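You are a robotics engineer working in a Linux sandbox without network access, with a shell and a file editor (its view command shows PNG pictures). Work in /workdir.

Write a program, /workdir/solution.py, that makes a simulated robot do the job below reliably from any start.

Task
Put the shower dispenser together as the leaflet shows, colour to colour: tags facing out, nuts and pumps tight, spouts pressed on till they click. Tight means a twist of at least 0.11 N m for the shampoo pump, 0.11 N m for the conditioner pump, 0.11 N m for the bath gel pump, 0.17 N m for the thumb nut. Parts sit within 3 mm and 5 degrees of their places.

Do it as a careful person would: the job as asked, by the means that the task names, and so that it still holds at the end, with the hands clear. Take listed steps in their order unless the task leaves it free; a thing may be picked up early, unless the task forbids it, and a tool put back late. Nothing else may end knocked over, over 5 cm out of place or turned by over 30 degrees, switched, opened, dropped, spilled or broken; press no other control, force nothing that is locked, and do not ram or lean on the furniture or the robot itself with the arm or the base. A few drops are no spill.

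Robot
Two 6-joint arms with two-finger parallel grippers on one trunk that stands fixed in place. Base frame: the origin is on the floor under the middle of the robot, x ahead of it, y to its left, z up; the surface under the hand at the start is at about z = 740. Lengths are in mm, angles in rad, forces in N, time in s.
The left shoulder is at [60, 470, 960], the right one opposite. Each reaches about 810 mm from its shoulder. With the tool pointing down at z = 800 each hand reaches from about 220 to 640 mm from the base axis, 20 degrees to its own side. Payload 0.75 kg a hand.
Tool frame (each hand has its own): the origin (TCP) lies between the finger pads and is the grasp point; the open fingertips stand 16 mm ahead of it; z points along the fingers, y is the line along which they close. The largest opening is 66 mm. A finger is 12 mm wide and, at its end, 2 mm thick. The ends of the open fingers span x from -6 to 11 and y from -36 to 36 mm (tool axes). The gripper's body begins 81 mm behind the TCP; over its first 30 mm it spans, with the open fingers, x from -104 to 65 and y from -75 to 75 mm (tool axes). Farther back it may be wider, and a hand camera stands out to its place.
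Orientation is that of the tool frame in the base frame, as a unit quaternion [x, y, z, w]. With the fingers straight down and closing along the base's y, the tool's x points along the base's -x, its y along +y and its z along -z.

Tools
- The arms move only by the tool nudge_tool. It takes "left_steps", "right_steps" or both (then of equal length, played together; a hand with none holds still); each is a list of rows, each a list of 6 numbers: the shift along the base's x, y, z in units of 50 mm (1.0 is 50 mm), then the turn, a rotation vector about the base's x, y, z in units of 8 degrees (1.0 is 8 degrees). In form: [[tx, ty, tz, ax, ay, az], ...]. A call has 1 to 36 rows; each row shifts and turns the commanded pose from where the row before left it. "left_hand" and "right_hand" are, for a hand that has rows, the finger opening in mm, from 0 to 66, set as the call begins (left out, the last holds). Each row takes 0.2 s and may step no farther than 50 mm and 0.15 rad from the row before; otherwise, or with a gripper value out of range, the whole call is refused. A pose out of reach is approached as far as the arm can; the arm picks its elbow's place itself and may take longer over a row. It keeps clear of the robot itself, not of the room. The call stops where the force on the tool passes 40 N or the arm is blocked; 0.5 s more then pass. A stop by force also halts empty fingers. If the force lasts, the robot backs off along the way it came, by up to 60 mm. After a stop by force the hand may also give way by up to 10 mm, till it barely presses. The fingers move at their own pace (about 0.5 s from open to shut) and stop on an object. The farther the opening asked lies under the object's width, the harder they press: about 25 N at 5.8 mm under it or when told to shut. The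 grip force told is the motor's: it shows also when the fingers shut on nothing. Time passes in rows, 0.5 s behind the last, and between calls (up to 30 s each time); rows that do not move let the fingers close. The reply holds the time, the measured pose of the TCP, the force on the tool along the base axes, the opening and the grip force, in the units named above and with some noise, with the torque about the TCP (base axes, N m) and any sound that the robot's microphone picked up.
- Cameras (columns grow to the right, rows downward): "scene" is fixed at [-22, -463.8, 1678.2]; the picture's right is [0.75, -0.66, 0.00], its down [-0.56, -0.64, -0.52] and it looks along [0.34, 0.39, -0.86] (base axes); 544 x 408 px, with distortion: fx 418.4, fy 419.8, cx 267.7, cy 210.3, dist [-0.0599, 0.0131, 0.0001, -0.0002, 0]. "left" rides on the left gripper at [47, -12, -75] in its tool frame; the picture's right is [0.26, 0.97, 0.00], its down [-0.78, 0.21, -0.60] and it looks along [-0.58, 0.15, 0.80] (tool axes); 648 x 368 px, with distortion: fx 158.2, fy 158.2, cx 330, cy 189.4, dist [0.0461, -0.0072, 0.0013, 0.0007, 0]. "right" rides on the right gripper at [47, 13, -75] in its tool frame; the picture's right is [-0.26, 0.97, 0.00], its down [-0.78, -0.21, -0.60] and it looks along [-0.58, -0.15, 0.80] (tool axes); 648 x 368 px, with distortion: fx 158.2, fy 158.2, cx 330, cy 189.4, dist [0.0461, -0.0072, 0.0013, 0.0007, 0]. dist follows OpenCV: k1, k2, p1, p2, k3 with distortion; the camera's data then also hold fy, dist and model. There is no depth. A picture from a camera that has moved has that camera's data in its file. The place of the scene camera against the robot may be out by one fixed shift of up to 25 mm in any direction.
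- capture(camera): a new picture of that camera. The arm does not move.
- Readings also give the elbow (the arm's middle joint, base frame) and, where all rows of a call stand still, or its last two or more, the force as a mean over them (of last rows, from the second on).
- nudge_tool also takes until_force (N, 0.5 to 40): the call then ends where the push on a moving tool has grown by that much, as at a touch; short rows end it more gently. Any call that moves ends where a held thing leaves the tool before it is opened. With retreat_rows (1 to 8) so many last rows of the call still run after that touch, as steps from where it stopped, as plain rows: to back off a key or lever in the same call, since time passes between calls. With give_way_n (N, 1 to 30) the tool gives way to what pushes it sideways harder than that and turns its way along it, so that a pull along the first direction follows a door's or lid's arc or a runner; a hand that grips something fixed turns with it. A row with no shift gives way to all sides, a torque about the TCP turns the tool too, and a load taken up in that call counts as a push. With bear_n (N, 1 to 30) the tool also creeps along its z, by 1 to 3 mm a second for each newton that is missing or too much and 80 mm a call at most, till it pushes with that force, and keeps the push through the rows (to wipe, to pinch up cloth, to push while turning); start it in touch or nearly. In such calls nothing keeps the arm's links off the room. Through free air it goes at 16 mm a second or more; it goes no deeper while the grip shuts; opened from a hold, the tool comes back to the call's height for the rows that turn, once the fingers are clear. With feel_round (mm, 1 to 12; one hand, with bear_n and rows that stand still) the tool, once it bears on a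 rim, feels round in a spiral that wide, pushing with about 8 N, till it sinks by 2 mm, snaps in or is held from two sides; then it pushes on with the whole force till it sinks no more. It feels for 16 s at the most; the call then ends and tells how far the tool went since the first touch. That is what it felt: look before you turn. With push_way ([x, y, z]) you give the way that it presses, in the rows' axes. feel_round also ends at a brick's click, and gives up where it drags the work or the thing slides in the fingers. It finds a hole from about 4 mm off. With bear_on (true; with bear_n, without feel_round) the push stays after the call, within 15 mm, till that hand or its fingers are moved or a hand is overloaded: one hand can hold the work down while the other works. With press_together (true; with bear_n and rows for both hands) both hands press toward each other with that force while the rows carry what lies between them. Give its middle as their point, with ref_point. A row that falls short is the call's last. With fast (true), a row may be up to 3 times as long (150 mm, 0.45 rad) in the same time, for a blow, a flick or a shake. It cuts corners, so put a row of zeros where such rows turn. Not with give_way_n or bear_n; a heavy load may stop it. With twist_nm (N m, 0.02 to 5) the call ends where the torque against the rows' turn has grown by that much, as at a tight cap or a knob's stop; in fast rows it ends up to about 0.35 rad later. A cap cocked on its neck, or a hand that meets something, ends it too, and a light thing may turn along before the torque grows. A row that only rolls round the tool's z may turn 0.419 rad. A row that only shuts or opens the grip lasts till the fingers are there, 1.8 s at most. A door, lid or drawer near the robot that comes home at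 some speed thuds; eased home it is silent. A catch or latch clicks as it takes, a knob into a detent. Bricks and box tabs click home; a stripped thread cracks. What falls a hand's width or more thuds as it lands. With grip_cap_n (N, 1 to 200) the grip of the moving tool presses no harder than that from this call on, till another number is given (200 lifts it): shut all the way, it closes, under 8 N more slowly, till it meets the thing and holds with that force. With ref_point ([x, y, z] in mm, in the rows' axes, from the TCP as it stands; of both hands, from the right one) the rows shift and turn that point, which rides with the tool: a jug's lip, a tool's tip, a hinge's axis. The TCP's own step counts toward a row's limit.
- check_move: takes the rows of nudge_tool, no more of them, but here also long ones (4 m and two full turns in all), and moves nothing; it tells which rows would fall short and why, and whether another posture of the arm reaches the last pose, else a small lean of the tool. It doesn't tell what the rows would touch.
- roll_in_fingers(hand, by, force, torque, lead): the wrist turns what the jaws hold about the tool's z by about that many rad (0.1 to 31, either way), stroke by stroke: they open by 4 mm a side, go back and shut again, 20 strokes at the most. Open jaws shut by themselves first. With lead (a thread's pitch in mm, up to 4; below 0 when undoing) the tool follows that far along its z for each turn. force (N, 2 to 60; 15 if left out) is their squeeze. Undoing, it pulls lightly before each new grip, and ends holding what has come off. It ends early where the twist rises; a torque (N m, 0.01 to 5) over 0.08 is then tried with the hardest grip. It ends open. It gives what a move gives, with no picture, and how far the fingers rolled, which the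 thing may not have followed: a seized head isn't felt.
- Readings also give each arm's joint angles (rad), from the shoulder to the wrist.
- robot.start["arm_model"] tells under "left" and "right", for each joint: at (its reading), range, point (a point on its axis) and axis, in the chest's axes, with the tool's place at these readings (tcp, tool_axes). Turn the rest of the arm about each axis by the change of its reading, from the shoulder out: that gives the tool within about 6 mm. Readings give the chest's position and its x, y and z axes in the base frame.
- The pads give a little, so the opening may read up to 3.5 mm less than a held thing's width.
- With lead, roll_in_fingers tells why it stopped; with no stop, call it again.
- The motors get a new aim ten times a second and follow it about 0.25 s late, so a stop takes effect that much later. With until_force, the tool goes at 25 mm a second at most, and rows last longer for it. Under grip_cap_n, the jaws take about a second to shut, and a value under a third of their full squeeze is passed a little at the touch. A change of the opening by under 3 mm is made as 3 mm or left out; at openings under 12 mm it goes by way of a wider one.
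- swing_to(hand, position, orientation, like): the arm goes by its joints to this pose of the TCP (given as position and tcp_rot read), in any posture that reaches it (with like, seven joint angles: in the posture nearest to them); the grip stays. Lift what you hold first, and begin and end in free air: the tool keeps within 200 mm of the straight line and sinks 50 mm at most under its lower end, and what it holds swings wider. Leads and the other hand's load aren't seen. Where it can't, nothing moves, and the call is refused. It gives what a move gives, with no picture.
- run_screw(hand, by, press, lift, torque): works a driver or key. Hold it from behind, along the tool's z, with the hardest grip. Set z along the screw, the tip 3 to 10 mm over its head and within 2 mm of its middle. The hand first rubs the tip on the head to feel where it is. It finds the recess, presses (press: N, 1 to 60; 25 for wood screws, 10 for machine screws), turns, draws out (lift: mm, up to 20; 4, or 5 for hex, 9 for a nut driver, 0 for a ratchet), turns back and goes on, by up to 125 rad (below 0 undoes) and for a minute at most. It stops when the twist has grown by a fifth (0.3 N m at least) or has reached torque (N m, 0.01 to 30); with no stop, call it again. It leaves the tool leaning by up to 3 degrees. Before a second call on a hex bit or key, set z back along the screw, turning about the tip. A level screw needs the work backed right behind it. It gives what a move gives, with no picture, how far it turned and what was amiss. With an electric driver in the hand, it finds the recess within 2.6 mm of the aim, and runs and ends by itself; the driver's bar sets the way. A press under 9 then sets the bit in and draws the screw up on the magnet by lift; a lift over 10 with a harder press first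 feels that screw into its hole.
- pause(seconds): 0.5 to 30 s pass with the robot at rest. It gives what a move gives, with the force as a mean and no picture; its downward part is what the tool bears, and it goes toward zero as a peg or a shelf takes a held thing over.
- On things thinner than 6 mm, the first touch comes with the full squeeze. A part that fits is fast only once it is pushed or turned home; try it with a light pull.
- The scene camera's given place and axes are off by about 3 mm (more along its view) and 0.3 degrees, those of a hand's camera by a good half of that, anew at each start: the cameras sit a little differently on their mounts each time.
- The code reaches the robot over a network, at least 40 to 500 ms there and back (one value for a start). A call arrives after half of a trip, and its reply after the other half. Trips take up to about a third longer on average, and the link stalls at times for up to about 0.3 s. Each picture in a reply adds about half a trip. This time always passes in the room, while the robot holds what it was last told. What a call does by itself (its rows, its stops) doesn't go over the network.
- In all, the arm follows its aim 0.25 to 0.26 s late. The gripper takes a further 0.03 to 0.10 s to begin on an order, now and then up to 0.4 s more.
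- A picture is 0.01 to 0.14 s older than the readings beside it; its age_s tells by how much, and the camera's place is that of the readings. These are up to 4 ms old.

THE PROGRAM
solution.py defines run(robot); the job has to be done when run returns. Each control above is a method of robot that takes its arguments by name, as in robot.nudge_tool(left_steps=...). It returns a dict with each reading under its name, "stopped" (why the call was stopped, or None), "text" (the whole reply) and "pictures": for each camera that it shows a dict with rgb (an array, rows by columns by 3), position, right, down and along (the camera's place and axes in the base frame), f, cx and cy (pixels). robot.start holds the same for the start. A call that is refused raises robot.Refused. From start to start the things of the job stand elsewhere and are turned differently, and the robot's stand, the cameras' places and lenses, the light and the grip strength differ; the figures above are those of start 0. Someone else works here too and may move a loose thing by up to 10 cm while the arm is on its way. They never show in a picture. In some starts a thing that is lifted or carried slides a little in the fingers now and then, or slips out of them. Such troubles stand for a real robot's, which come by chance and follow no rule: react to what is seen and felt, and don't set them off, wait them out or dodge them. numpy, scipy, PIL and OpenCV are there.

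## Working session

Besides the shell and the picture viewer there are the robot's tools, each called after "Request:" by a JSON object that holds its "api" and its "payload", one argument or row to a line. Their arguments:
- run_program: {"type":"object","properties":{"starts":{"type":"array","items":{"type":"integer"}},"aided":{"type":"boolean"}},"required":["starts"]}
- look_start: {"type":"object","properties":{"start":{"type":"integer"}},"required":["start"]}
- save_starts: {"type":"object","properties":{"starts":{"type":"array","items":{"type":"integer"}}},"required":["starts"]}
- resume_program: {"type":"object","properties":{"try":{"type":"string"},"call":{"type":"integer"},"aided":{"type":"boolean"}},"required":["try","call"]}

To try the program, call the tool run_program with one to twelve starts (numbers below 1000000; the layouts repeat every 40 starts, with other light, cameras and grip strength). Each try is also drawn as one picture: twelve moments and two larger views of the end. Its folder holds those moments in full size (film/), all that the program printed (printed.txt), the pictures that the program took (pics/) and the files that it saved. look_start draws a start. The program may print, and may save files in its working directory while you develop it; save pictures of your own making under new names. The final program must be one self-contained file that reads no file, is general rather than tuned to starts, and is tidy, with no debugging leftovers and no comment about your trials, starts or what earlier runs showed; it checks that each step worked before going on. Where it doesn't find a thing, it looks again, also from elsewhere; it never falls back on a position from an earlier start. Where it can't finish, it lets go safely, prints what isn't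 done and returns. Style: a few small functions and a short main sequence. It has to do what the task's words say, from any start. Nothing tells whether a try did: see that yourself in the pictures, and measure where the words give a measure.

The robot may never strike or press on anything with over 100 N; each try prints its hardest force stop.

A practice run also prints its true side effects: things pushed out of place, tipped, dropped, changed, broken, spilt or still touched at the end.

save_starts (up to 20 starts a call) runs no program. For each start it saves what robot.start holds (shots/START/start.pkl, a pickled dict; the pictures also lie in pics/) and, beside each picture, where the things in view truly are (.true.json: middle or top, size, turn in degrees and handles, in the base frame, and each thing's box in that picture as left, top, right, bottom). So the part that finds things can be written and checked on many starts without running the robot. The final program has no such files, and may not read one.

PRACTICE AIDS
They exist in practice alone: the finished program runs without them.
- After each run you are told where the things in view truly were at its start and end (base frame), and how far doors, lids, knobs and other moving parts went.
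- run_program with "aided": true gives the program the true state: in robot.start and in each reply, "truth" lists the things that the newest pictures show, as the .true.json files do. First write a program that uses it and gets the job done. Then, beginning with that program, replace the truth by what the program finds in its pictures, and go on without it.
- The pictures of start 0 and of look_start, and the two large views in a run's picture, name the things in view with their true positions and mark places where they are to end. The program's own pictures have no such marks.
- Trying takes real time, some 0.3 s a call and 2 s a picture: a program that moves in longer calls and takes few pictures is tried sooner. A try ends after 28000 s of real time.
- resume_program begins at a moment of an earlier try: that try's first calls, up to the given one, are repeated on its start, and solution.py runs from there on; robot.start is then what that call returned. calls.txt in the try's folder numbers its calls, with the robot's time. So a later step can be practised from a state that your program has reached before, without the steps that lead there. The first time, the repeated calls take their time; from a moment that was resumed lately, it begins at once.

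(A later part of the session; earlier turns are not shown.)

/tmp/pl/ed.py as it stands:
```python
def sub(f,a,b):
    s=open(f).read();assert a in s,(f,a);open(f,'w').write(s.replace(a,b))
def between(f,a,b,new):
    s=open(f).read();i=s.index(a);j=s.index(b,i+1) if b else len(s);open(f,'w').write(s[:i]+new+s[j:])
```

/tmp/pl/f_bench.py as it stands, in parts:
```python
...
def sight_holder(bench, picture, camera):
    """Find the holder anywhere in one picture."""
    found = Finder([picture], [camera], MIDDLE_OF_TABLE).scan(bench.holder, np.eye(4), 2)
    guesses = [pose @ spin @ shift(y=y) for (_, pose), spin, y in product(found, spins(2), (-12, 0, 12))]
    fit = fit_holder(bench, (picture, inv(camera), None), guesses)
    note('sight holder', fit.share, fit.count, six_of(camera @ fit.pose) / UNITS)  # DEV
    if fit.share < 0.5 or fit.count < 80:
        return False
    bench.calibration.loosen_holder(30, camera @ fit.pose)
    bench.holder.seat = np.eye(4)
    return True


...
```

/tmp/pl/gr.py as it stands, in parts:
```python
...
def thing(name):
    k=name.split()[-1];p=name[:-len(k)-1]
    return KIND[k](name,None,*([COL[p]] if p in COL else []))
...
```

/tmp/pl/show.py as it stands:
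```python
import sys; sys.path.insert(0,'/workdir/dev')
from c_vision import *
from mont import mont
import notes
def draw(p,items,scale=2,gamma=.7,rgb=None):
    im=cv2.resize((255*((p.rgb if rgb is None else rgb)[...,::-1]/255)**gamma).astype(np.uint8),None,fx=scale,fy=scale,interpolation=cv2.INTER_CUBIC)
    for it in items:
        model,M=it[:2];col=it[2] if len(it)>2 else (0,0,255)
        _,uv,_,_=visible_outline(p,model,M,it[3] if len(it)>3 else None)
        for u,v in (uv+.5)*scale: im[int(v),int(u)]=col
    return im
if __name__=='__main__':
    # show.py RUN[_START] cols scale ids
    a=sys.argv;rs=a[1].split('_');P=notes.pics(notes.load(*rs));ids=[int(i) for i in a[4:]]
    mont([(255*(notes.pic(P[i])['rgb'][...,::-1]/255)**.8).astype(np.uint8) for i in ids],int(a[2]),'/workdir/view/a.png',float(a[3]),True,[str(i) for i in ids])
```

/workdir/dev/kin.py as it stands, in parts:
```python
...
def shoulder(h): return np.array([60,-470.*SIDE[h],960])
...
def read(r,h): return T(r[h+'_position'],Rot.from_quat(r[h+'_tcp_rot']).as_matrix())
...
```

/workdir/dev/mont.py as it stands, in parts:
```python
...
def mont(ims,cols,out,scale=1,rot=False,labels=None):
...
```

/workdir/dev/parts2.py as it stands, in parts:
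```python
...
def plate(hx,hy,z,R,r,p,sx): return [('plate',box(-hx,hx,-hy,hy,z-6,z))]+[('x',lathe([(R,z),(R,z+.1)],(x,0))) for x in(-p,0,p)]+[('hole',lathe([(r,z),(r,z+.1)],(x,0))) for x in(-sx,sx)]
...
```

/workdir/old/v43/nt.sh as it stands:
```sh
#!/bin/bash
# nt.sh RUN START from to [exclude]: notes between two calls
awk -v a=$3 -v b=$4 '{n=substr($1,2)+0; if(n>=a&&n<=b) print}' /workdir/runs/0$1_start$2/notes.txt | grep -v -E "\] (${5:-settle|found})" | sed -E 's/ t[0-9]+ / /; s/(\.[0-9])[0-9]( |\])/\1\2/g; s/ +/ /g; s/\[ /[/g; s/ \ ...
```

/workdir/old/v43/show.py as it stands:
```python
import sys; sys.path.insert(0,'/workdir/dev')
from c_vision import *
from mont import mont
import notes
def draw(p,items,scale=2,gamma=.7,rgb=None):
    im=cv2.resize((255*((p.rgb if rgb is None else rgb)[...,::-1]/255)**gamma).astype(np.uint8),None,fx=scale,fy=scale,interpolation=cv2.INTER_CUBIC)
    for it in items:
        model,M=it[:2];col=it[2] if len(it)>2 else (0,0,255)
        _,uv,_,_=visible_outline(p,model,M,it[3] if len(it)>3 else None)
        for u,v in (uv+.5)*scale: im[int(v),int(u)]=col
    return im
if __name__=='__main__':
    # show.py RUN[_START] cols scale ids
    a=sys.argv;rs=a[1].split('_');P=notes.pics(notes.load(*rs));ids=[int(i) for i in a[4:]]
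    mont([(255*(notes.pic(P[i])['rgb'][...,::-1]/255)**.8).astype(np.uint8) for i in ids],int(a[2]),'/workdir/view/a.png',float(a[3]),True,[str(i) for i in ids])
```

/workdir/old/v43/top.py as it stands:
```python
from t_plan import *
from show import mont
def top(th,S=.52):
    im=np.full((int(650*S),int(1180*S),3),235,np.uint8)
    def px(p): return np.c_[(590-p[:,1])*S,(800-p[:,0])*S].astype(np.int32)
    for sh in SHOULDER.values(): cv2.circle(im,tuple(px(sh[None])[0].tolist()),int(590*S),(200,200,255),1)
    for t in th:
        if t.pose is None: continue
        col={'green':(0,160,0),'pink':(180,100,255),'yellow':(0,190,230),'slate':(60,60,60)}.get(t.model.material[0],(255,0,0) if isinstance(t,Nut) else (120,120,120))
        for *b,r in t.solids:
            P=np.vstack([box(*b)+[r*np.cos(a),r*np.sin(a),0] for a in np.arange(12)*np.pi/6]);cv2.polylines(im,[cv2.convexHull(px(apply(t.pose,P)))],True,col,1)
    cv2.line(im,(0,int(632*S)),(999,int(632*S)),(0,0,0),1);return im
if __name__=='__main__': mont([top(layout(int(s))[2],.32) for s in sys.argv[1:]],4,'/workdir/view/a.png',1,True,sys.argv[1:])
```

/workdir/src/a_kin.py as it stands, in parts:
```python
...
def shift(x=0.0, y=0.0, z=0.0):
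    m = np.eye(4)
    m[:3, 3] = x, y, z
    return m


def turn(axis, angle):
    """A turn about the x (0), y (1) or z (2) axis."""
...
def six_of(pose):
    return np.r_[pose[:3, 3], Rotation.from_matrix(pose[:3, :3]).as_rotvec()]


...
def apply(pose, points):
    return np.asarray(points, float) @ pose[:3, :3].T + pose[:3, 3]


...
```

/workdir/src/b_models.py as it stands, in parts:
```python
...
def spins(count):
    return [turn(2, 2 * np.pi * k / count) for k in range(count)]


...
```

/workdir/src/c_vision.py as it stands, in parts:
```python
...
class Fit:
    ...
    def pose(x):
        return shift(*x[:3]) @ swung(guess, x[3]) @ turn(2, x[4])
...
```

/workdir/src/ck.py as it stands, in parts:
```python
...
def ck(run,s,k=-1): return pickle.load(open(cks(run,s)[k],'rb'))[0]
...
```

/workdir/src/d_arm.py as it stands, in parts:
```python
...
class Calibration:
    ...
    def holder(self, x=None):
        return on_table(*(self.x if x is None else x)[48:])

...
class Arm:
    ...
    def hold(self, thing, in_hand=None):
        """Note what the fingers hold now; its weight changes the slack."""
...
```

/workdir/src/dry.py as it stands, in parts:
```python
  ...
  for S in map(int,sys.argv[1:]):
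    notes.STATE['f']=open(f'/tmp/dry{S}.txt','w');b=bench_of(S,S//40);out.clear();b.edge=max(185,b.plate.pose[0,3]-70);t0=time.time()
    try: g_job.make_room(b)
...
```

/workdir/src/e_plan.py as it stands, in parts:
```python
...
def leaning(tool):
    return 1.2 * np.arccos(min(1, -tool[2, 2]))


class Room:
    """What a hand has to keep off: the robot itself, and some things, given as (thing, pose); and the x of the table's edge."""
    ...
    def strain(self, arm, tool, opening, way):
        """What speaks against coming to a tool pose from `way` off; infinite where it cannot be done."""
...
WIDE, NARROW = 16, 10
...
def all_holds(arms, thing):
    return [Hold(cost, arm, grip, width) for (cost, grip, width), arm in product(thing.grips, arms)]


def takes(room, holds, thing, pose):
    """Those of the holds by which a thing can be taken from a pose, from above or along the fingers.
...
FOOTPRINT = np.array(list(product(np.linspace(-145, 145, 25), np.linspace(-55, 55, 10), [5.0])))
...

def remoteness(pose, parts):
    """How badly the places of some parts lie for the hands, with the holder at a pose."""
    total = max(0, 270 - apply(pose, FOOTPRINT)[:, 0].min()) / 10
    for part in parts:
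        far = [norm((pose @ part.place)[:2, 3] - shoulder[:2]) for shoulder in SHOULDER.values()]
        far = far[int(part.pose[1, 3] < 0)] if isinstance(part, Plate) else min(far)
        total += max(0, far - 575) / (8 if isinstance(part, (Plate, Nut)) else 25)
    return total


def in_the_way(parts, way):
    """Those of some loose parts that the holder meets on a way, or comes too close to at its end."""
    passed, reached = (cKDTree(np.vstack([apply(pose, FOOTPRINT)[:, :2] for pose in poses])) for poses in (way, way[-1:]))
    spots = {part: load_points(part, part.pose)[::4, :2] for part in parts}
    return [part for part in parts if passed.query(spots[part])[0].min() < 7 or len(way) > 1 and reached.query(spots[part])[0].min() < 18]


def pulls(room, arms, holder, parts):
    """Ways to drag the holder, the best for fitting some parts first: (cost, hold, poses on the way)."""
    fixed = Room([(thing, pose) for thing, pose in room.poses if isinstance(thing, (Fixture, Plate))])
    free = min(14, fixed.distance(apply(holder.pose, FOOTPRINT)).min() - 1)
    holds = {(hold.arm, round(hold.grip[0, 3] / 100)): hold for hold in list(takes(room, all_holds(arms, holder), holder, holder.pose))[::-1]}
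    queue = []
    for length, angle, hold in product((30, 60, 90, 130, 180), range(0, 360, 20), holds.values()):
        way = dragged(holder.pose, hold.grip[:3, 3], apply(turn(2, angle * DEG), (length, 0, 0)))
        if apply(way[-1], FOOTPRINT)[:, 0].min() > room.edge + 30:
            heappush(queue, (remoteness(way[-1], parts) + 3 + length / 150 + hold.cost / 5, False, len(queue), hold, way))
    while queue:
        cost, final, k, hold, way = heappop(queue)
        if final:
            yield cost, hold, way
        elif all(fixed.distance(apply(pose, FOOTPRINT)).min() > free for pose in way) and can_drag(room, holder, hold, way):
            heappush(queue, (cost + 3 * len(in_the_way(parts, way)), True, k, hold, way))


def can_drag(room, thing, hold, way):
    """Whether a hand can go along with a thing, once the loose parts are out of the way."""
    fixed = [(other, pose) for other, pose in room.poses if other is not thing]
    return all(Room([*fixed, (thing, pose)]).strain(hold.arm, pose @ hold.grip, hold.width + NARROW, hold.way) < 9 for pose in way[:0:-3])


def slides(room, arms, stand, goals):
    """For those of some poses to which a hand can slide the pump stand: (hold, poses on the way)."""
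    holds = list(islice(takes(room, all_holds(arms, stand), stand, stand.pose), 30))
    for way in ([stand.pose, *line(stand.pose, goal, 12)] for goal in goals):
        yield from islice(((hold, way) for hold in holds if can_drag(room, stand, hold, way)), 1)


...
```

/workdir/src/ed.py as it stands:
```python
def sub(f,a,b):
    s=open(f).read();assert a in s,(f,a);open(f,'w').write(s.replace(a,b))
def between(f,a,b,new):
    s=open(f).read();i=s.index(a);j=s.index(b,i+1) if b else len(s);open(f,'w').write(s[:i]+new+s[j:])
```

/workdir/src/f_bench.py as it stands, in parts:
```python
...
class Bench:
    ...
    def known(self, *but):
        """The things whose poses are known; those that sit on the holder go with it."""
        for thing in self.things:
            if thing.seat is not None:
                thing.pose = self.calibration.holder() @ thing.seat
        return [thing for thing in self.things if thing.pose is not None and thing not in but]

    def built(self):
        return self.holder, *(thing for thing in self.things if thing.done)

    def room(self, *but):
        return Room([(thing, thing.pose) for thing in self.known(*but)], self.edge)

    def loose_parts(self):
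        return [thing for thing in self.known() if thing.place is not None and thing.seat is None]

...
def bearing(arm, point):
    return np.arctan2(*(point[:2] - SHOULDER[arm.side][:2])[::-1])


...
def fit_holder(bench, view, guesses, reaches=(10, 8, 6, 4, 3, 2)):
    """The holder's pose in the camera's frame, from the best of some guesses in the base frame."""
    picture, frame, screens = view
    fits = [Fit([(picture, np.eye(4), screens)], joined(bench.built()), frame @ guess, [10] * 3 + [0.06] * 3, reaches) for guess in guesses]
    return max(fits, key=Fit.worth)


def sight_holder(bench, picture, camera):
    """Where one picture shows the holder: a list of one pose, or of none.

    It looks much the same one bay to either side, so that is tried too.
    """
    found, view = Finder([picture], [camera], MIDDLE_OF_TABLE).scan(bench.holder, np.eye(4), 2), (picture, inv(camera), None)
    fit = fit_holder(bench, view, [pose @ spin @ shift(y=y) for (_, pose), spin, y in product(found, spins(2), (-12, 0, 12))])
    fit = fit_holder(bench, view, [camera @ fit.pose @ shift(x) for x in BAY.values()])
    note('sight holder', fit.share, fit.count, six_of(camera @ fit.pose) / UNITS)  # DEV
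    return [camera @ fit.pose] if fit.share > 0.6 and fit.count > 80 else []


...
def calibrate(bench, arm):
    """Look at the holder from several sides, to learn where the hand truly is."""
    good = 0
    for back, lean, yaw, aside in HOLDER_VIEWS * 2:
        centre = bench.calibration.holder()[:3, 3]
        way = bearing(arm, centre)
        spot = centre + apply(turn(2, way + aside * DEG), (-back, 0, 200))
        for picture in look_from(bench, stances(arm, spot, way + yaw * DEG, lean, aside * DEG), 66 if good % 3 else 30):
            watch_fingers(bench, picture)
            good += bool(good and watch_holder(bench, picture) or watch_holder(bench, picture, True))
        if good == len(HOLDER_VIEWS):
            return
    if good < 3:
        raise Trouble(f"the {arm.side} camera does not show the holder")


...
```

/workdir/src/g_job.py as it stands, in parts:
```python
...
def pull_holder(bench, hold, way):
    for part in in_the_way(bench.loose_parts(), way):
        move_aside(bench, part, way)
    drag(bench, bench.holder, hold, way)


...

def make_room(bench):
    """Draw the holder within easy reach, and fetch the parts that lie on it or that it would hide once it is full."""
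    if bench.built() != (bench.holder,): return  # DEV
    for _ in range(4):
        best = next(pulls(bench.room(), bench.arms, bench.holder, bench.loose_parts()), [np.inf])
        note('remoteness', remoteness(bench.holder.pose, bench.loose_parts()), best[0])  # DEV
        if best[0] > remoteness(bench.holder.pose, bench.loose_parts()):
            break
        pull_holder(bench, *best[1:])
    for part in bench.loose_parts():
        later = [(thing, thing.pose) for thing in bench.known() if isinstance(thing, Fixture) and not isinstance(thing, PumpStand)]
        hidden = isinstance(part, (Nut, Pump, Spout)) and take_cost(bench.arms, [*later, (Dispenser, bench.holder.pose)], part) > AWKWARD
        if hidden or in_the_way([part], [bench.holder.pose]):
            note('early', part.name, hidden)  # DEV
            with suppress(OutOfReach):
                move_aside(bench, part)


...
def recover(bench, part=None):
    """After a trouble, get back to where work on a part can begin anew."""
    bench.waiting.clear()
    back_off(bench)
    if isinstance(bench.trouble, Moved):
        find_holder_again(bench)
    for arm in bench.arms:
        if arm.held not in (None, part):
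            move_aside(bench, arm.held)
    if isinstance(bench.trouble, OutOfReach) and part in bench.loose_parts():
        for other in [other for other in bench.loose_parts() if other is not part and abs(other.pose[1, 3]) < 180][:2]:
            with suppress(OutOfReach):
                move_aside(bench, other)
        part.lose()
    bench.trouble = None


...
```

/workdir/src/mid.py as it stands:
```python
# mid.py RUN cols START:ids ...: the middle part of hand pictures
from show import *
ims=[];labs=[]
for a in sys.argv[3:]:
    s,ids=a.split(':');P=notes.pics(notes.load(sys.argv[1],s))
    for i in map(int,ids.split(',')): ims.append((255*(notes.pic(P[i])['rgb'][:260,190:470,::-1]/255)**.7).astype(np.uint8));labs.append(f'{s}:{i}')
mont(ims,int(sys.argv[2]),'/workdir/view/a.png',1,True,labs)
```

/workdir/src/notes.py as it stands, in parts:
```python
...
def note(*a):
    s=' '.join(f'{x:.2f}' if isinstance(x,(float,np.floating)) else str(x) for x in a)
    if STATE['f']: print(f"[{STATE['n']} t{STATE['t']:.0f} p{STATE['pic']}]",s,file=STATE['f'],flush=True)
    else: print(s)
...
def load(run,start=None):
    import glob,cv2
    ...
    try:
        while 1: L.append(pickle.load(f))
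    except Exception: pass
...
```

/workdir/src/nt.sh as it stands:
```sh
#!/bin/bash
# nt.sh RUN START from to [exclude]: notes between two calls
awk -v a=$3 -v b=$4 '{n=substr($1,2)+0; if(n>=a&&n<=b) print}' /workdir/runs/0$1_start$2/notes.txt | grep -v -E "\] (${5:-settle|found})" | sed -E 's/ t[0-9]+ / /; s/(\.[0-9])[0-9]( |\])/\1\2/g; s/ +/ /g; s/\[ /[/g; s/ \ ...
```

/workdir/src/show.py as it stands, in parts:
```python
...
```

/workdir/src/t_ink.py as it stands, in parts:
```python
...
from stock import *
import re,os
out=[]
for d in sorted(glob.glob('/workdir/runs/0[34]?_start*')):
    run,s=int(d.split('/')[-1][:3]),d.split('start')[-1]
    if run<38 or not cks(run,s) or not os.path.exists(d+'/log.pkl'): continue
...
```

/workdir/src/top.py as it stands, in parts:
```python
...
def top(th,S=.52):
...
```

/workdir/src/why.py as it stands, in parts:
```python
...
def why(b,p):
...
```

View /workdir/view/a.png

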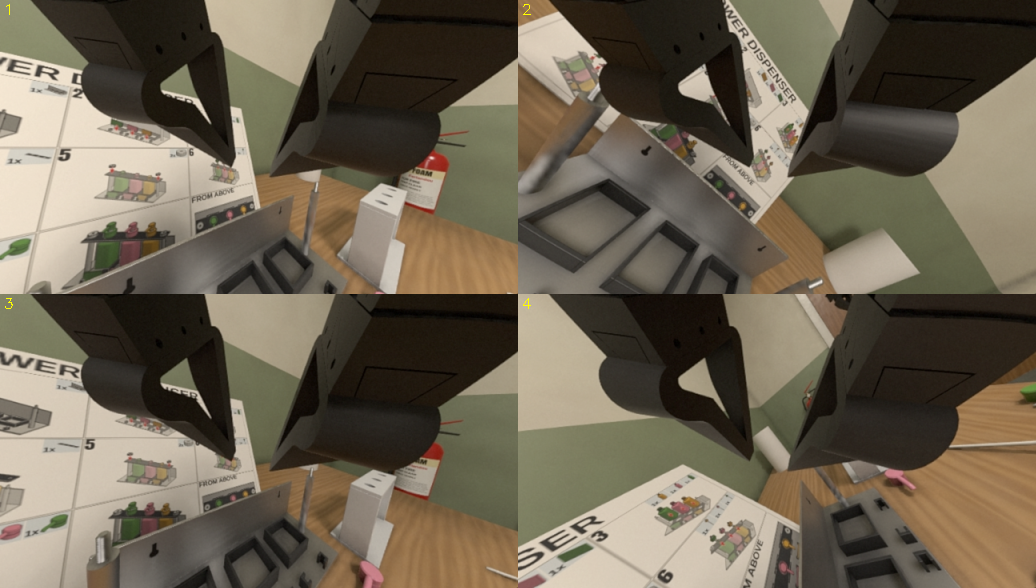

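```bash
cd /workdir/src; export OMP_NUM_THREADS=1; cat > e.py <<'E'
from ed import *
sub('f_bench.py',"""        way = bearing(arm, centre)
        spot = centre + apply(turn(2, way + aside * DEG), (-back, 0, 200))
""","""        way, beyond = bearing(arm, centre), max(0, norm((centre - SHOULDER[arm.side])[:2]) - 670)
        spot = centre + apply(turn(2, way) @ shift(-beyond) @ turn(2, aside * DEG), (-back, 0, 200))
""")
sub('f_bench.py',"""    fit = fit_holder(bench, view, [pose @ spin @ shift(y=y) for (_, pose), spin, y in product(found, spins(2), (-12, 0, 12))])
""","""    guesses = [pose @ spin @ shift(y=y) for (_, pose), spin, y in product(found, spins(2), (-12, 0, 12))]
    if bench.holder.seat is not None:
        guesses += [bench.calibration.holder() @ shift(x, y) for x, y in product((-22, 0, 22), repeat=2)]
    fit = fit_holder(bench, view, guesses)
""")
E
python3 e.py; ./nt.sh 46 114 53 300 "found|in hand|edges|pull|ink" | head -120
```

```text
[53 p24] edge 240.00
[53 p24] ===== holder real 123
[53 p24] remoteness 38.6 25.47
[53 p24] drag holder right [-72.7 -20. 27.8] [-47.1 -36.4 0. 0. 0. -1.8]
[56 p25] learn 0.8 355 before [-0.6 0.1 -0.2 -0.0 0.4 0.1] holder [472.2 -80.2 -165.1] chi 1
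[59 p25] settle 1 [-0.5 0.0 0.8 -0.0 0.2 0.0]
[60 p25] grasp 4 2.6 32.4 [0.0 0.2 0.7 -0.0 -0.1 0.0]
[70 p26] sight holder 0.9 935 [429.2 -116.7 740.6 0.1 -0.0 -166.0]
[70 p26] learn 0.9 935 before [0.8 -0.4 -0.6 -0.0 -0.0 -0.1] holder [429.0 -116.8 -166.0] chi 1
[70 p26] remoteness 22.3 24.20
[70 p26] ===== shampoo tag real 174
[73 p27] locate shampoo tag 1.0 51 [0.6 -0.7 0.3 0.0 0.0 0.0] TRUE [0.2 -0.8 -0.8] yaw 0 tilt 0
[73 p27] chose shampoo tag left 6.5 50 [490.7 -53.8 748.] 32.0 0
[75 p28] locate shampoo tag 0.9 49 [0.8 -1.7 0.0 -0. -0.0 0.2] TRUE [0.6 -2.7 -0.9] yaw 0 tilt 0
[79 p28] settle 2 [-0.8 0.3 -0.1 0.3 0.3 -0.2]
[80 p28] grasp 50 48.8 32.8 [3.1 0.6 0.4 -0.4 0.9 -0.3]
[85 p30] learn 0.8 844 before [-1.6 -0.6 -0.0 -0.3 -0.2 -0.1] holder [427.5 -116.9 -165.9] chi 3
[85 p30] hover TRUE [-0.4 -1.3 3.9] yaw 0 tilt 0
[90 p30] settle 3 [0.7 1.7 -0.1 0.5 -0.1 0.5]
[93 p30] sink [-1.2 -2.6 9.6 -0.7 0.2 -0.7]
[94 p30] raked 0.7 [2.0 -0.9 6.7 -0.1 0.3 -0.3]
[98 p30] sink [0.1 0.3 -4.3 -0.4 0.4 -0.3]
[98 p30] TROUBLE the shampoo tag does not go in
[99 p30] chose shampoo tag left 1.4 50.3 [489.1 -53.8 748.] 30.0 0
[101 p31] learn 0.8 835 before [-0.5 0.2 0.0 -0.1 -0.1 -0.2] holder [426.9 -116.6 -165.7] chi 2
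[101 p31] hover TRUE [0.3 -0.6 4.7] yaw -0 tilt 2
[106 p31] settle 3 [0.6 0.4 1.4 0.0 -0.2 0.2]
[109 p31] sink [0.5 -1.5 9.9 -0.5 0.0 -0.4]
[110 p31] raked 0.7 [2.2 -0.3 7.5 -0. 0.4 -0.3]
[115 p31] sink [-0.0 -0.0 -4.2 -0.1 0.0 -0.2]
[115 p31] TROUBLE the shampoo tag does not go in
[116 p31] chose shampoo tag left 4.6 50.3 [435. 420. 746.5] 29.7 0
[119 p31] set down [-0.0 -0.7 -2.3 -0.2 -0.0 0.0]
[123 p32] locate shampoo tag 0.9 94 [0.3 -2.2 0.9 1.1 -1.0 -0.7] TRUE [-5.3 -1.3 1.3] yaw -0 tilt 0
[123 p32] chose shampoo tag left 3.8 50 [488.2 -53.3 748.] 32.0 0
[125 p33] locate shampoo tag 0.9 78 [-0.9 3.6 0.1 -0.5 0.4 0.4] TRUE [-5.2 2.5 1.1] yaw -0 tilt 0
[131 p33] settle 3 [-1.9 1.7 -1.8 0.5 0.3 0.1]
[132 p33] grasp 50 48.8 33.1 [2.6 -4.1 -1.6 0.9 0.7 0.8]
[136 p35] learn 0.8 830 before [-0.1 0.4 -0.0 -0.0 -0.0 -0.2] holder [426.6 -116.4 -165.5] chi 1
[136 p35] hover TRUE [-0.3 0.7 2.2] yaw -0 tilt 2
[141 p35] settle 3 [2.1 1.0 2.3 0.2 -0.4 0.4]
[144 p35] sink [-2. -1.3 10.8 -0.4 0.6 -0.5]
[145 p35] raked 0.7 [0.6 -0.3 10.8 0.1 0.8 -0.3]
[146 p35] sink [-0.2 -0.6 11.2 -0.5 0.3 -0.6]
[147 p35] raked 1 [0.5 -1.1 11.0 -0.0 0.2 -0.5]
[148 p35] sink [-0.1 -0.7 11.2 -0.3 0.0 -0.1]
[149 p35] raked 1.3 [2.5 -0.3 5.8 0.3 0.5 -0.3]
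[151 p35] sink [-0.0 0.2 4.3 -0.1 0.4 -0.6]
[152 p36] passed 1.1 TRUE [0.4 0.2 2.6] yaw -1 tilt 2
[154 p36] placed TRUE [-0.5 0.3 0.] yaw -1 tilt 0
[155 p37] learn 0.8 855 before [-0.3 0.4 -0.3 -0.0 -0.0 -0.0] holder [426.5 -116.1 -165.5] chi 2
[155 p37] seat shampoo tag 0.9 76 [0.3 -0.4 0.0 0.1 0.1 -0.0] TRUE [-0.5 0.3 0.] yaw -1 tilt 0
[155 p37] ===== conditioner tag real 324
[157 p38] locate conditioner tag 1.0 60 [0.0 1.2 0.2 -0.0 -0.0 -0.3] TRUE [-0.5 1.5 -0.7] yaw -2 tilt 0
[157 p38] chose conditioner tag left 4.1 50 [414.9 -71.3 748.] 24.0 0
[159 p39] locate conditioner tag 1.0 53 [-0.0 -2.2 0.1 0.0 -0.3 -1.3] TRUE [-1.2 -0.6 -0.9] yaw -1 tilt 0
[165 p39] settle 3 [0.6 -0.4 0.9 -0.0 -0.2 0.1]
[166 p39] grasp 50 48.8 32.9 [-0.9 -0.1 0.4 -0.0 -0.2 0.3]
[171 p41] learn 0.8 830 before [0.4 0.3 0.1 -0.0 -0.1 -0.1] holder [426.7 -115.9 -165.5] chi 1
[171 p41] hover TRUE [-0. 0. -0.4] yaw -1 tilt 1
[176 p41] settle 3 [1.1 0.7 -0.3 0.1 -0.1 0.3]
[178 p41] sink [-1.3 -1.3 14.3 -0.3 0.4 -0.2]
[179 p41] raked 0.7 [-1.2 -0.4 14.2 -0.0 0.7 -0.3]
[180 p41] sink [-0.6 -1.6 14.0 -0.7 0.3 -0.3]
[181 p41] raked 1 [0.5 -0.7 14.4 0.0 0.5 -0.5]
[182 p41] sink [0.1 -0.2 14.4 -0.4 0.1 -0.0]
[183 p41] raked 1.3 [1.3 -0.9 14.5 0.0 0.5 -0.4]
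[184 p41] sink [0.3 -0.6 14.4 -0.4 0.1 -0.2]
[185 p41] raked 0.7 [-1.5 -2.0 14.4 -0.1 0.4 -0.6]
[186 p41] sink [-1.9 -2.0 14.4 -0.4 0.3 -0.5]
[187 p41] raked 1.7 [-0.6 -3.6 14.4 0.0 0.7 -0.5]
[188 p41] sink [-2.1 -1.7 14.5 -0.3 0.4 -0.2]
[188 p41] TROUBLE the conditioner tag does not go in
[189 p41] chose conditioner tag left 1.7 50.3 [415.1 -71.1 748.] 23.5 0
[191 p42] learn 0.9 818 before [-0.1 -0.2 0.2 -0.1 -0.0 -0.0] holder [426.7 -115.9 -165.4] chi 1
[191 p42] hover TRUE [0.3 -0.1 -1.] yaw -1 tilt 1
[196 p42] settle 3 [0.1 0.8 -1.6 0.2 -0.0 0.4]
[198 p42] sink [-0.8 -1.6 14.5 -0.4 0.2 -0.3]
[199 p42] raked 0.7 [-1.1 -0.7 14.7 0.0 0.5 -0.3]
[200 p42] sink [-1.2 -1.0 14.8 -0.2 0.2 -0.3]
[201 p42] raked 1 [1.9 1.0 8.8 0.4 0.2 -0.2]
[204 p42] sink [0.0 -0.3 0.9 -0.1 -0.1 -0.0]
[205 p43] passed 0.2 TRUE [0.9 -0.1 -0.7] yaw -1 tilt 0
[207 p43] placed TRUE [0.2 0.7 0.] yaw -1 tilt 0
[208 p44] learn 0.9 849 before [-0.1 -0.0 0. -0.0 -0.1 0.0] holder [426.7 -115.9 -165.4] chi 0
[208 p44] seat conditioner tag 0.8 72 [0.6 0.3 0.0 -0.1 0.1 -0.2] TRUE [0.2 0.7 0.] yaw -1 tilt 0
[208 p44] ===== bath gel tag real 425
[210 p45] locate bath gel tag 0.9 63 [-0.6 0.4 1.3 -0.1 0.2 0.9] TRUE [-1.4 1.4 -0.8] yaw -2 tilt 0
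[210 p45] chose bath gel tag left 4.1 50 [342.4 -89.9 748.] 16.0 0
[212 p46] locate bath gel tag 0.9 55 [-1.2 -2.4 -0.0 0.1 0.4 -0.7] TRUE [-3. -0.7 -0.7] yaw -1 tilt 0
[215 p46] settle 1 [0.5 -0.3 0.6 0.2 -0.1 -0.0]
[216 p46] grasp 50 48.8 32.9 [0.3 0.8 0.4 -0.6 -0.0 -0.4]
[221 p48] learn 0.8 731 before [0.6 0.2 0.0 0. -0.0 -0.0] holder [426.9 -115.8 -165.5] chi 1
[221 p48] hover TRUE [0.1 4.1 4.6] yaw -1 tilt 5
[223 p48] settle 1 [-0.1 0.4 -0.3 0.1 -0.3 0.2]
[226 p48] sink [-2.5 -0.8 7.7 -0.1 0.6 -0.0]
[227 p48] raked 0.7 [-4.0 -2.7 5.2 0.2 0.9 -0.5]
[232 p48] sink [-2.3 -1.8 -4.7 -0.4 0.6 0.0]
[232 p48] TROUBLE the bath gel tag does not go in
[233 p48] chose bath gel tag left 1.3 50.3 [342.7 -89.8 748.] 23.3 0
[235 p49] learn 0.9 827 before [-0.0 -0.2 0.0 -0.0 -0.0 -0.0] holder [426.9 -115.9 -165.4] chi 0
[235 p49] hover TRUE [1.4 4.4 5.4] yaw -0 tilt 12
[238 p49] settle 2 [-0.0 -0.1 0.0 0.1 -0.2 0.4]
[242 p49] sink [-0.4 -1.1 5.5 -0.1 0.4 -0.2]
[243 p50] passed 0.4 TRUE [1.2 4.4 5.2] yaw 0 tilt 12
[245 p50] placed TRUE [4.1 12.2 -4.] yaw 0 tilt 47
[246 p51] learn 0.9 805 before [-0.1 0.1 -0.1 -0.0 0. -0.0] holder [426.9 -115.8 -165.4] chi 0
[246 p51] seat bath gel tag 0.4 36 [1.1 -0.2 0.0 0.1 0.3 -0.2] TRUE [4.1 12.2 -4.] yaw 0 tilt 47
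[246 p51] ===== shampoo refill real 477
[246 p51] chose shampoo refill left 3.9 46 [500.8 -101.8 748.] 48.0 0
[248 p52] locate shampoo refill 0.9 111 [-0.0 0.5 0.7 0.0 -0.0 0.7] TRUE [5.6 0.2 0.2] yaw -180 tilt 0
[252 p52] settle 2 [0.6 0.3 -0.4 0.0 -0.0 0.1]
[253 p52] grasp 46 45.9 32.6 [0.7 -0.6 -0.0 -0.1 -0.0 0.2]
[257 p54] learn 0.8 342 before [-0.3 0.0 0.4 0.0 -0.8 0.0] holder [426.8 -115.7 -165.5] chi 1
[257 p54] hover TRUE [0.7 -7.9 2.4] yaw -179 tilt 1
[262 p54] settle 3 [0.6 -0.6 3.9 -0.2 0.2 0.3]
[264 p54] sink [-0.1 -1.6 21.0 -0.1 -0.3 -0.6]
[265 p54] raked 0.7 [-0.6 -2.4 17.6 0.4 -0.1 -0.6]
[266 p54] sink [-0.2 -0.4 17.3 -0.4 -0.5 -0.3]
[267 p54] raked 1 [3.4 -0.0 16.2 0.3 -0.5 -0.8]
```

```bash
cd /workdir/src; export OMP_NUM_THREADS=1; ./nt.sh 46 114 80 260 "found|pull|ink|settle|sink|raked|learn|chose|locate|seat|placed|==|TROU" | grep -E "p(29|30|47|48|49|53|54)\]"; ./nt.sh 46 114 300 410 "found|pull|ink|settle|sink|raked|learn|edge|in hand|seat|placed|passed" | tail -14;  python3 mid.py 46 4 114:29,30,47,48,49,50,51,54
```

```text
[82 p29] edges 0.9 95
[82 p29] in hand shampoo tag [2. 0.0 4.6 -0.0 0.4 0.1]
[85 p30] edges 0.8 80
[85 p30] in hand shampoo tag [-0.0 -0.0 0.0 0.0 1.5 -0.0]
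[85 p30] hover TRUE [-0.4 -1.3 3.9] yaw 0 tilt 0
[218 p47] edges 0.8 83
[218 p47] in hand bath gel tag [0.5 0.0 4.4 0.0 0.1 -0.2]
[221 p48] edges 0.9 86
[221 p48] in hand bath gel tag [-0.0 0.0 4.4 -0.0 -7.4 0.0]
[221 p48] hover TRUE [0.1 4.1 4.6] yaw -1 tilt 5
[235 p49] edges 0.6 59
[235 p49] in hand bath gel tag [0.2 0. 0.0 0.0 0.0 -0.2]
[235 p49] hover TRUE [1.4 4.4 5.4] yaw -0 tilt 12
[255 p53] edges 0.4 67
[255 p53] in hand shampoo refill [-0. -0. 0. 0. 0. -0.]
[257 p54] edges 0.5 86
[257 p54] in hand shampoo refill [1.9 0.5 3.8 0.4 4.6 2.1]
[257 p54] hover TRUE [0.7 -7.9 2.4] yaw -179 tilt 1
[335 p64] ===== bath gel refill real 654
[335 p64] chose bath gel refill left 4.9 46 [357.2 -137.7 748.] 40.0 0
[337 p65] locate bath gel refill 1.0 109 [-0.9 0.3 1.1 -0.0 -0.0 2.1] TRUE [-0.6 -2.9 -0.7] yaw -90 tilt 0
[344 p65] grasp 46 45.5 32.3 [1.5 -0.2 -1.4 -0.3 0.5 1.2]
[348 p67] hover TRUE [-0.4 0.4 3.2] yaw -88 tilt 2
[364 p69] ===== lock plate real 698
[364 p69] TROUBLE no hand can move the lock plate
[370 p71] TROUBLE no hand can move the lock plate
[376 p73] TROUBLE no hand can move the lock plate
[382 p75] TROUBLE no hand can move the lock plate
[388 p77] TROUBLE no hand can move the lock plate
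[394 p79] TROUBLE no hand can move the lock plate
[400 p81] TROUBLE no hand can move the lock plate
[406 p83] TROUBLE no hand can move the lock plate
```

View /workdir/view/a.png

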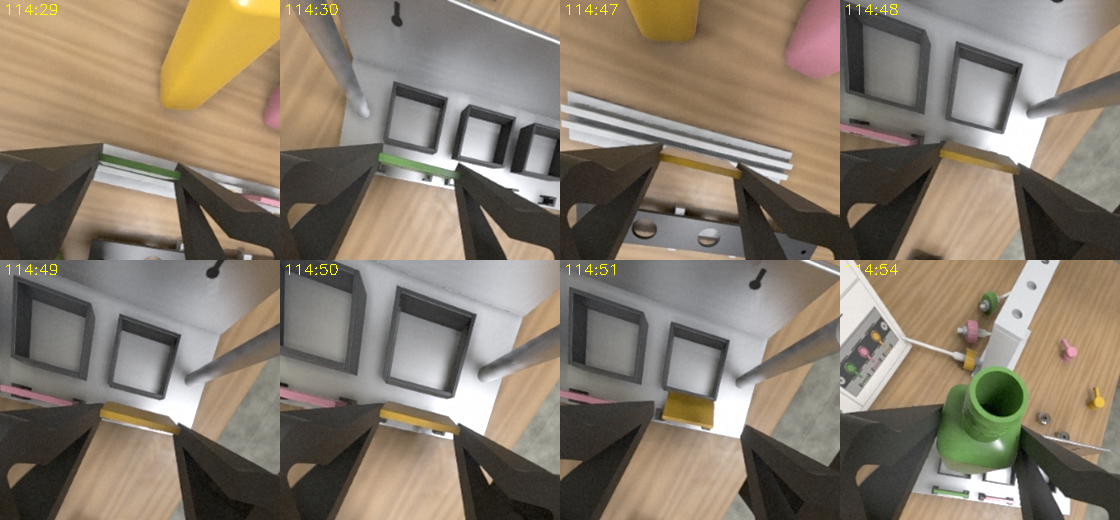

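```bash
cd /workdir/src; export OMP_NUM_THREADS=1; (OLD=v46 nohup python3 replay.py 46 114 112 113 111 110 116 118 142 > /tmp/r1 2>&1 &) ; python3 - <<'E'
from why import *
from top import top,mont
b=ck(46,114,1);room=b.room();parts=b.loose_parts()
for c,h,w in islice(pulls(room,b.arms,b.holder,parts),5): print(round(c,1),h.arm.side,h.grip[:3,3].round(),six_of(w[-1])/UNITS)
print({(h.arm.side,round(h.grip[0,3]/100)):(h.grip[:3,3].round(),round(h.cost,1),round(leaning(h.pose@h.grip)/1.2/DEG)) for h in list(takes(room,all_holds(b.arms,b.holder),b.holder,b.holder.pose))[::-1]})
b2=pickle.load(open('/workdir/runs/046_start114/tk_364.pkl','rb'))[0];why(b2,b2.plate)
mont([top(ck(46,114,0).known(),.5),top(b2.known(),.5)],2,'/workdir/view/a.png',1,True,['a','b'])
E
```

```text
24.2 left [129.   2.  43.] [ 423.3   -84.7   740.     -0.     -0.   -178.29]
25.1 right [ 71. -20.  26.] [ 423.5   -93.61  740.     -0.     -0.   -171.  ]
25.5 left [129.   2.  43.] [ 426.87 -100.65  740.     -0.     -0.   -172.19]
26.5 left [25.  0. 28.] [ 424.11  -88.18  740.     -0.     -0.   -168.2 ]
27.7 right [-25.   7.  27.] [ 423.9  -145.39  740.     -0.     -0.   -168.24]
{('right', 1): (array([ 71., -20.,  26.]), np.float64(2.3), 16), ('right', -1): (array([-71., -20.,  26.]), np.float64(2.6), 16), ('right', 0): (array([-25.,   7.,  27.]), np.float64(1.1), 0), ('left', 0): (array([25.,  0., 28.]), np.float64(3.1), 40), ('left', 1): (array([129.,   2.,  43.]), np.float64(3.6), 32)}
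lock plate [327.23 197.73 754.19  -0.31   0.48  88.88] takes 84 [('l', 44, np.float64(0.5)), ('l', 44, np.float64(0.8)), ('l', 44, np.float64(0.8))] puts [('r', np.float64(0.7)), ('r', np.float64(0.7)), ('r', np.float64(0.9))] 0.2
```

View /workdir/view/a.png

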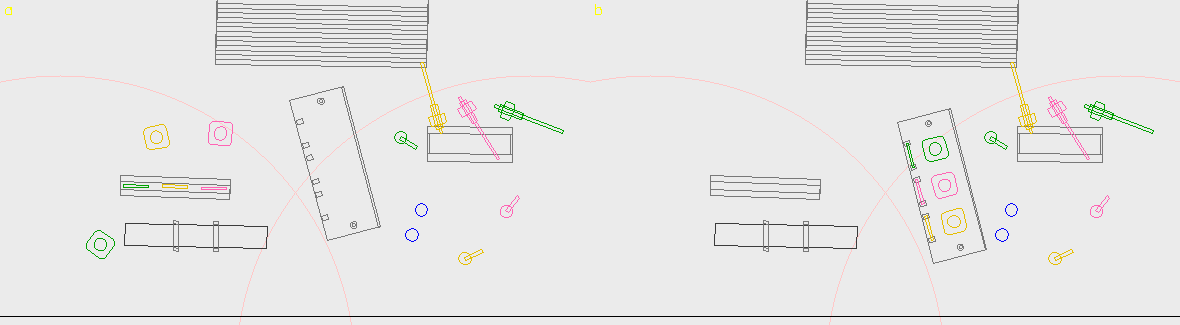

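```bash
cd /workdir/src; export OMP_NUM_THREADS=1; cat > e.py <<'E'
from ed import *
between('e_plan.py',"def remoteness","def in_the_way",'''def remoteness(pose, parts):
    """How badly the places of some parts lie for the hands, with the holder at a pose. The plate is hard to hand over."""
    total = max(0, 270 - apply(pose, FOOTPRINT)[:, 0].min()) / 10
    for part in parts:
        far = [norm((pose @ part.place)[:2, 3] - shoulder[:2]) for shoulder in SHOULDER.values()]
        if isinstance(part, Plate) or len(parts) == 1:
            total += np.interp(far[int(part.pose[1, 3] < 0)], [560, 630, 1000], [0, 8, 160])
        else:
            total += max(0, min(far) - 575) / (8 if isinstance(part, Nut) else 25)
    return total


''')
sub('e_plan.py',"""    holds = {(hold.arm, round""","""    loose = [thing for thing, _ in room.poses if thing.place is not None and thing.seat is None]
    holds = {(hold.arm, round""")
sub('e_plan.py',"3 * len(in_the_way(parts, way))","3 * len(in_the_way(loose, way))")
between('e_plan.py',"def can_drag","def slides",'''def can_drag(room, thing, hold, way):
    """Whether a hand can go along with a thing and what sits on it."""
    def then(step):
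        return Room([(other, step @ pose if other is thing or thing.seat is not None and other.seat is not None else pose) for other, pose in room.poses])
    return all(then(pose @ inv(way[0])).strain(hold.arm, pose @ hold.grip, hold.width + NARROW, hold.way) < 9 for pose in way[:0:-3])


''')
between('g_job.py',"def make_room","    for part in bench.loose_parts():\n        later",'''def draw_near(bench, parts):
    """Draw the holder to where the places of some parts are within easy reach."""
    for _ in range(4):
        best = next(pulls(bench.room(), bench.arms, bench.holder, parts), [np.inf])
        note('remoteness', remoteness(bench.holder.pose, parts), best[0])  # DEV
        if best[0] > remoteness(bench.holder.pose, parts):
            return
        pull_holder(bench, *best[1:])


def make_room(bench):
    """Draw the holder within easy reach, and fetch the parts that lie on it or that it would hide once it is full."""
    if bench.built() != (bench.holder,): return  # DEV
    draw_near(bench, bench.loose_parts())
''')
sub('g_job.py',"""    if isinstance(bench.trouble, OutOfReach) and part in bench.loose_parts():
""","""    if isinstance(bench.trouble, OutOfReach) and part in bench.known():
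        with suppress(OutOfReach):
            draw_near(bench, [part])
    if isinstance(bench.trouble, OutOfReach) and part in bench.loose_parts():
""")
sub('dry.py',"b.edge=max(185,b.plate.pose[0,3]-70)","b.edge=EDGE.get(S%40,max(170,b.plate.pose[0,3]-80))")
sub('dry.py',"out=[]\n","""out=[]
import re
EDGE={int(d.split('start')[-1].split('/')[0])%40:float(m) for d in sorted(glob.glob('/workdir/runs/0[45]*/notes.txt')) for m in re.findall(r'\\] edge (\\S+)',open(d).read())[:1]}
""")
E
python3 e.py; time python3 dry.py 34
```

```text
34  HOLD(429,-3,-171) | sReL3/40 tNuR5/40 [tNu36:1.3] sPuR11 [sPu36:1.8] [cPu24:2.6] bPuR6> sSpR4> sSpL4/32  ; 5 34
real	0m39.631s
user	0m39.145s
sys	0m0.024s
```

```bash
cd /workdir; cat /tmp/r1 | tail -20; ls runs | tail -30; wc -l src/*.py | tail -60; ps aux | grep python | head
```

```text
043_start53
043_start59
043_start65
043_start71
044_start100
044_start101
045_start101
045_start102
045_start103
045_start104
045_start105
045_start106
045_start107
045_start108
045_start109
045_start41
045_start91
045_start93
046_start110
046_start111
046_start112
046_start113
046_start114
046_start115
046_start116
046_start117
046_start118
046_start142
046_start147
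046_start149
   141 src/a_kin.py
   288 src/b_models.py
     8 src/build.py
   378 src/c_vision.py
    10 src/ck.py
    12 src/crop.py
   265 src/d_arm.py
    53 src/data.py
     6 src/dev_wrapper.py
    48 src/dry.py
    51 src/e.py
   382 src/e_plan.py
     4 src/ed.py
    11 src/exp.py
   238 src/f_bench.py
    14 src/fake.py
  2171 src/final.py
   579 src/g_job.py
    28 src/gr.py
    23 src/gr2.py
    23 src/hook1.py
    15 src/hook2.py
     9 src/ins.py
     7 src/mid.py
    12 src/mkfound.py
    63 src/notes.py
     6 src/pp.py
     8 src/raw.py
    29 src/replay.py
    15 src/show.py
    17 src/slips.py
    46 src/sm.py
    25 src/stock.py
     6 src/t_edge.py
     7 src/t_gr.py
    14 src/t_gr2.py
    26 src/t_ink.py
    10 src/t_ink2.py
    24 src/t_k.py
     7 src/t_k2.py
    14 src/t_lm.py
    35 src/t_nut.py
    51 src/t_plan.py
    16 src/t_pr.py
    16 src/t_pu.py
    18 src/t_scan.py
    41 src/t_shape.py
    12 src/t_sp.py
    38 src/t_sp2.py
     6 src/t_sp3.py
     8 src/t_tag.py
    14 src/t_top.py
     7 src/tk.py
    13 src/top.py
    19 src/tr.py
    14 src/why.py
  5401 total
agent    12374  0.0  0.0   4320  2608 ?        S    21:27   0:00 grep python
```

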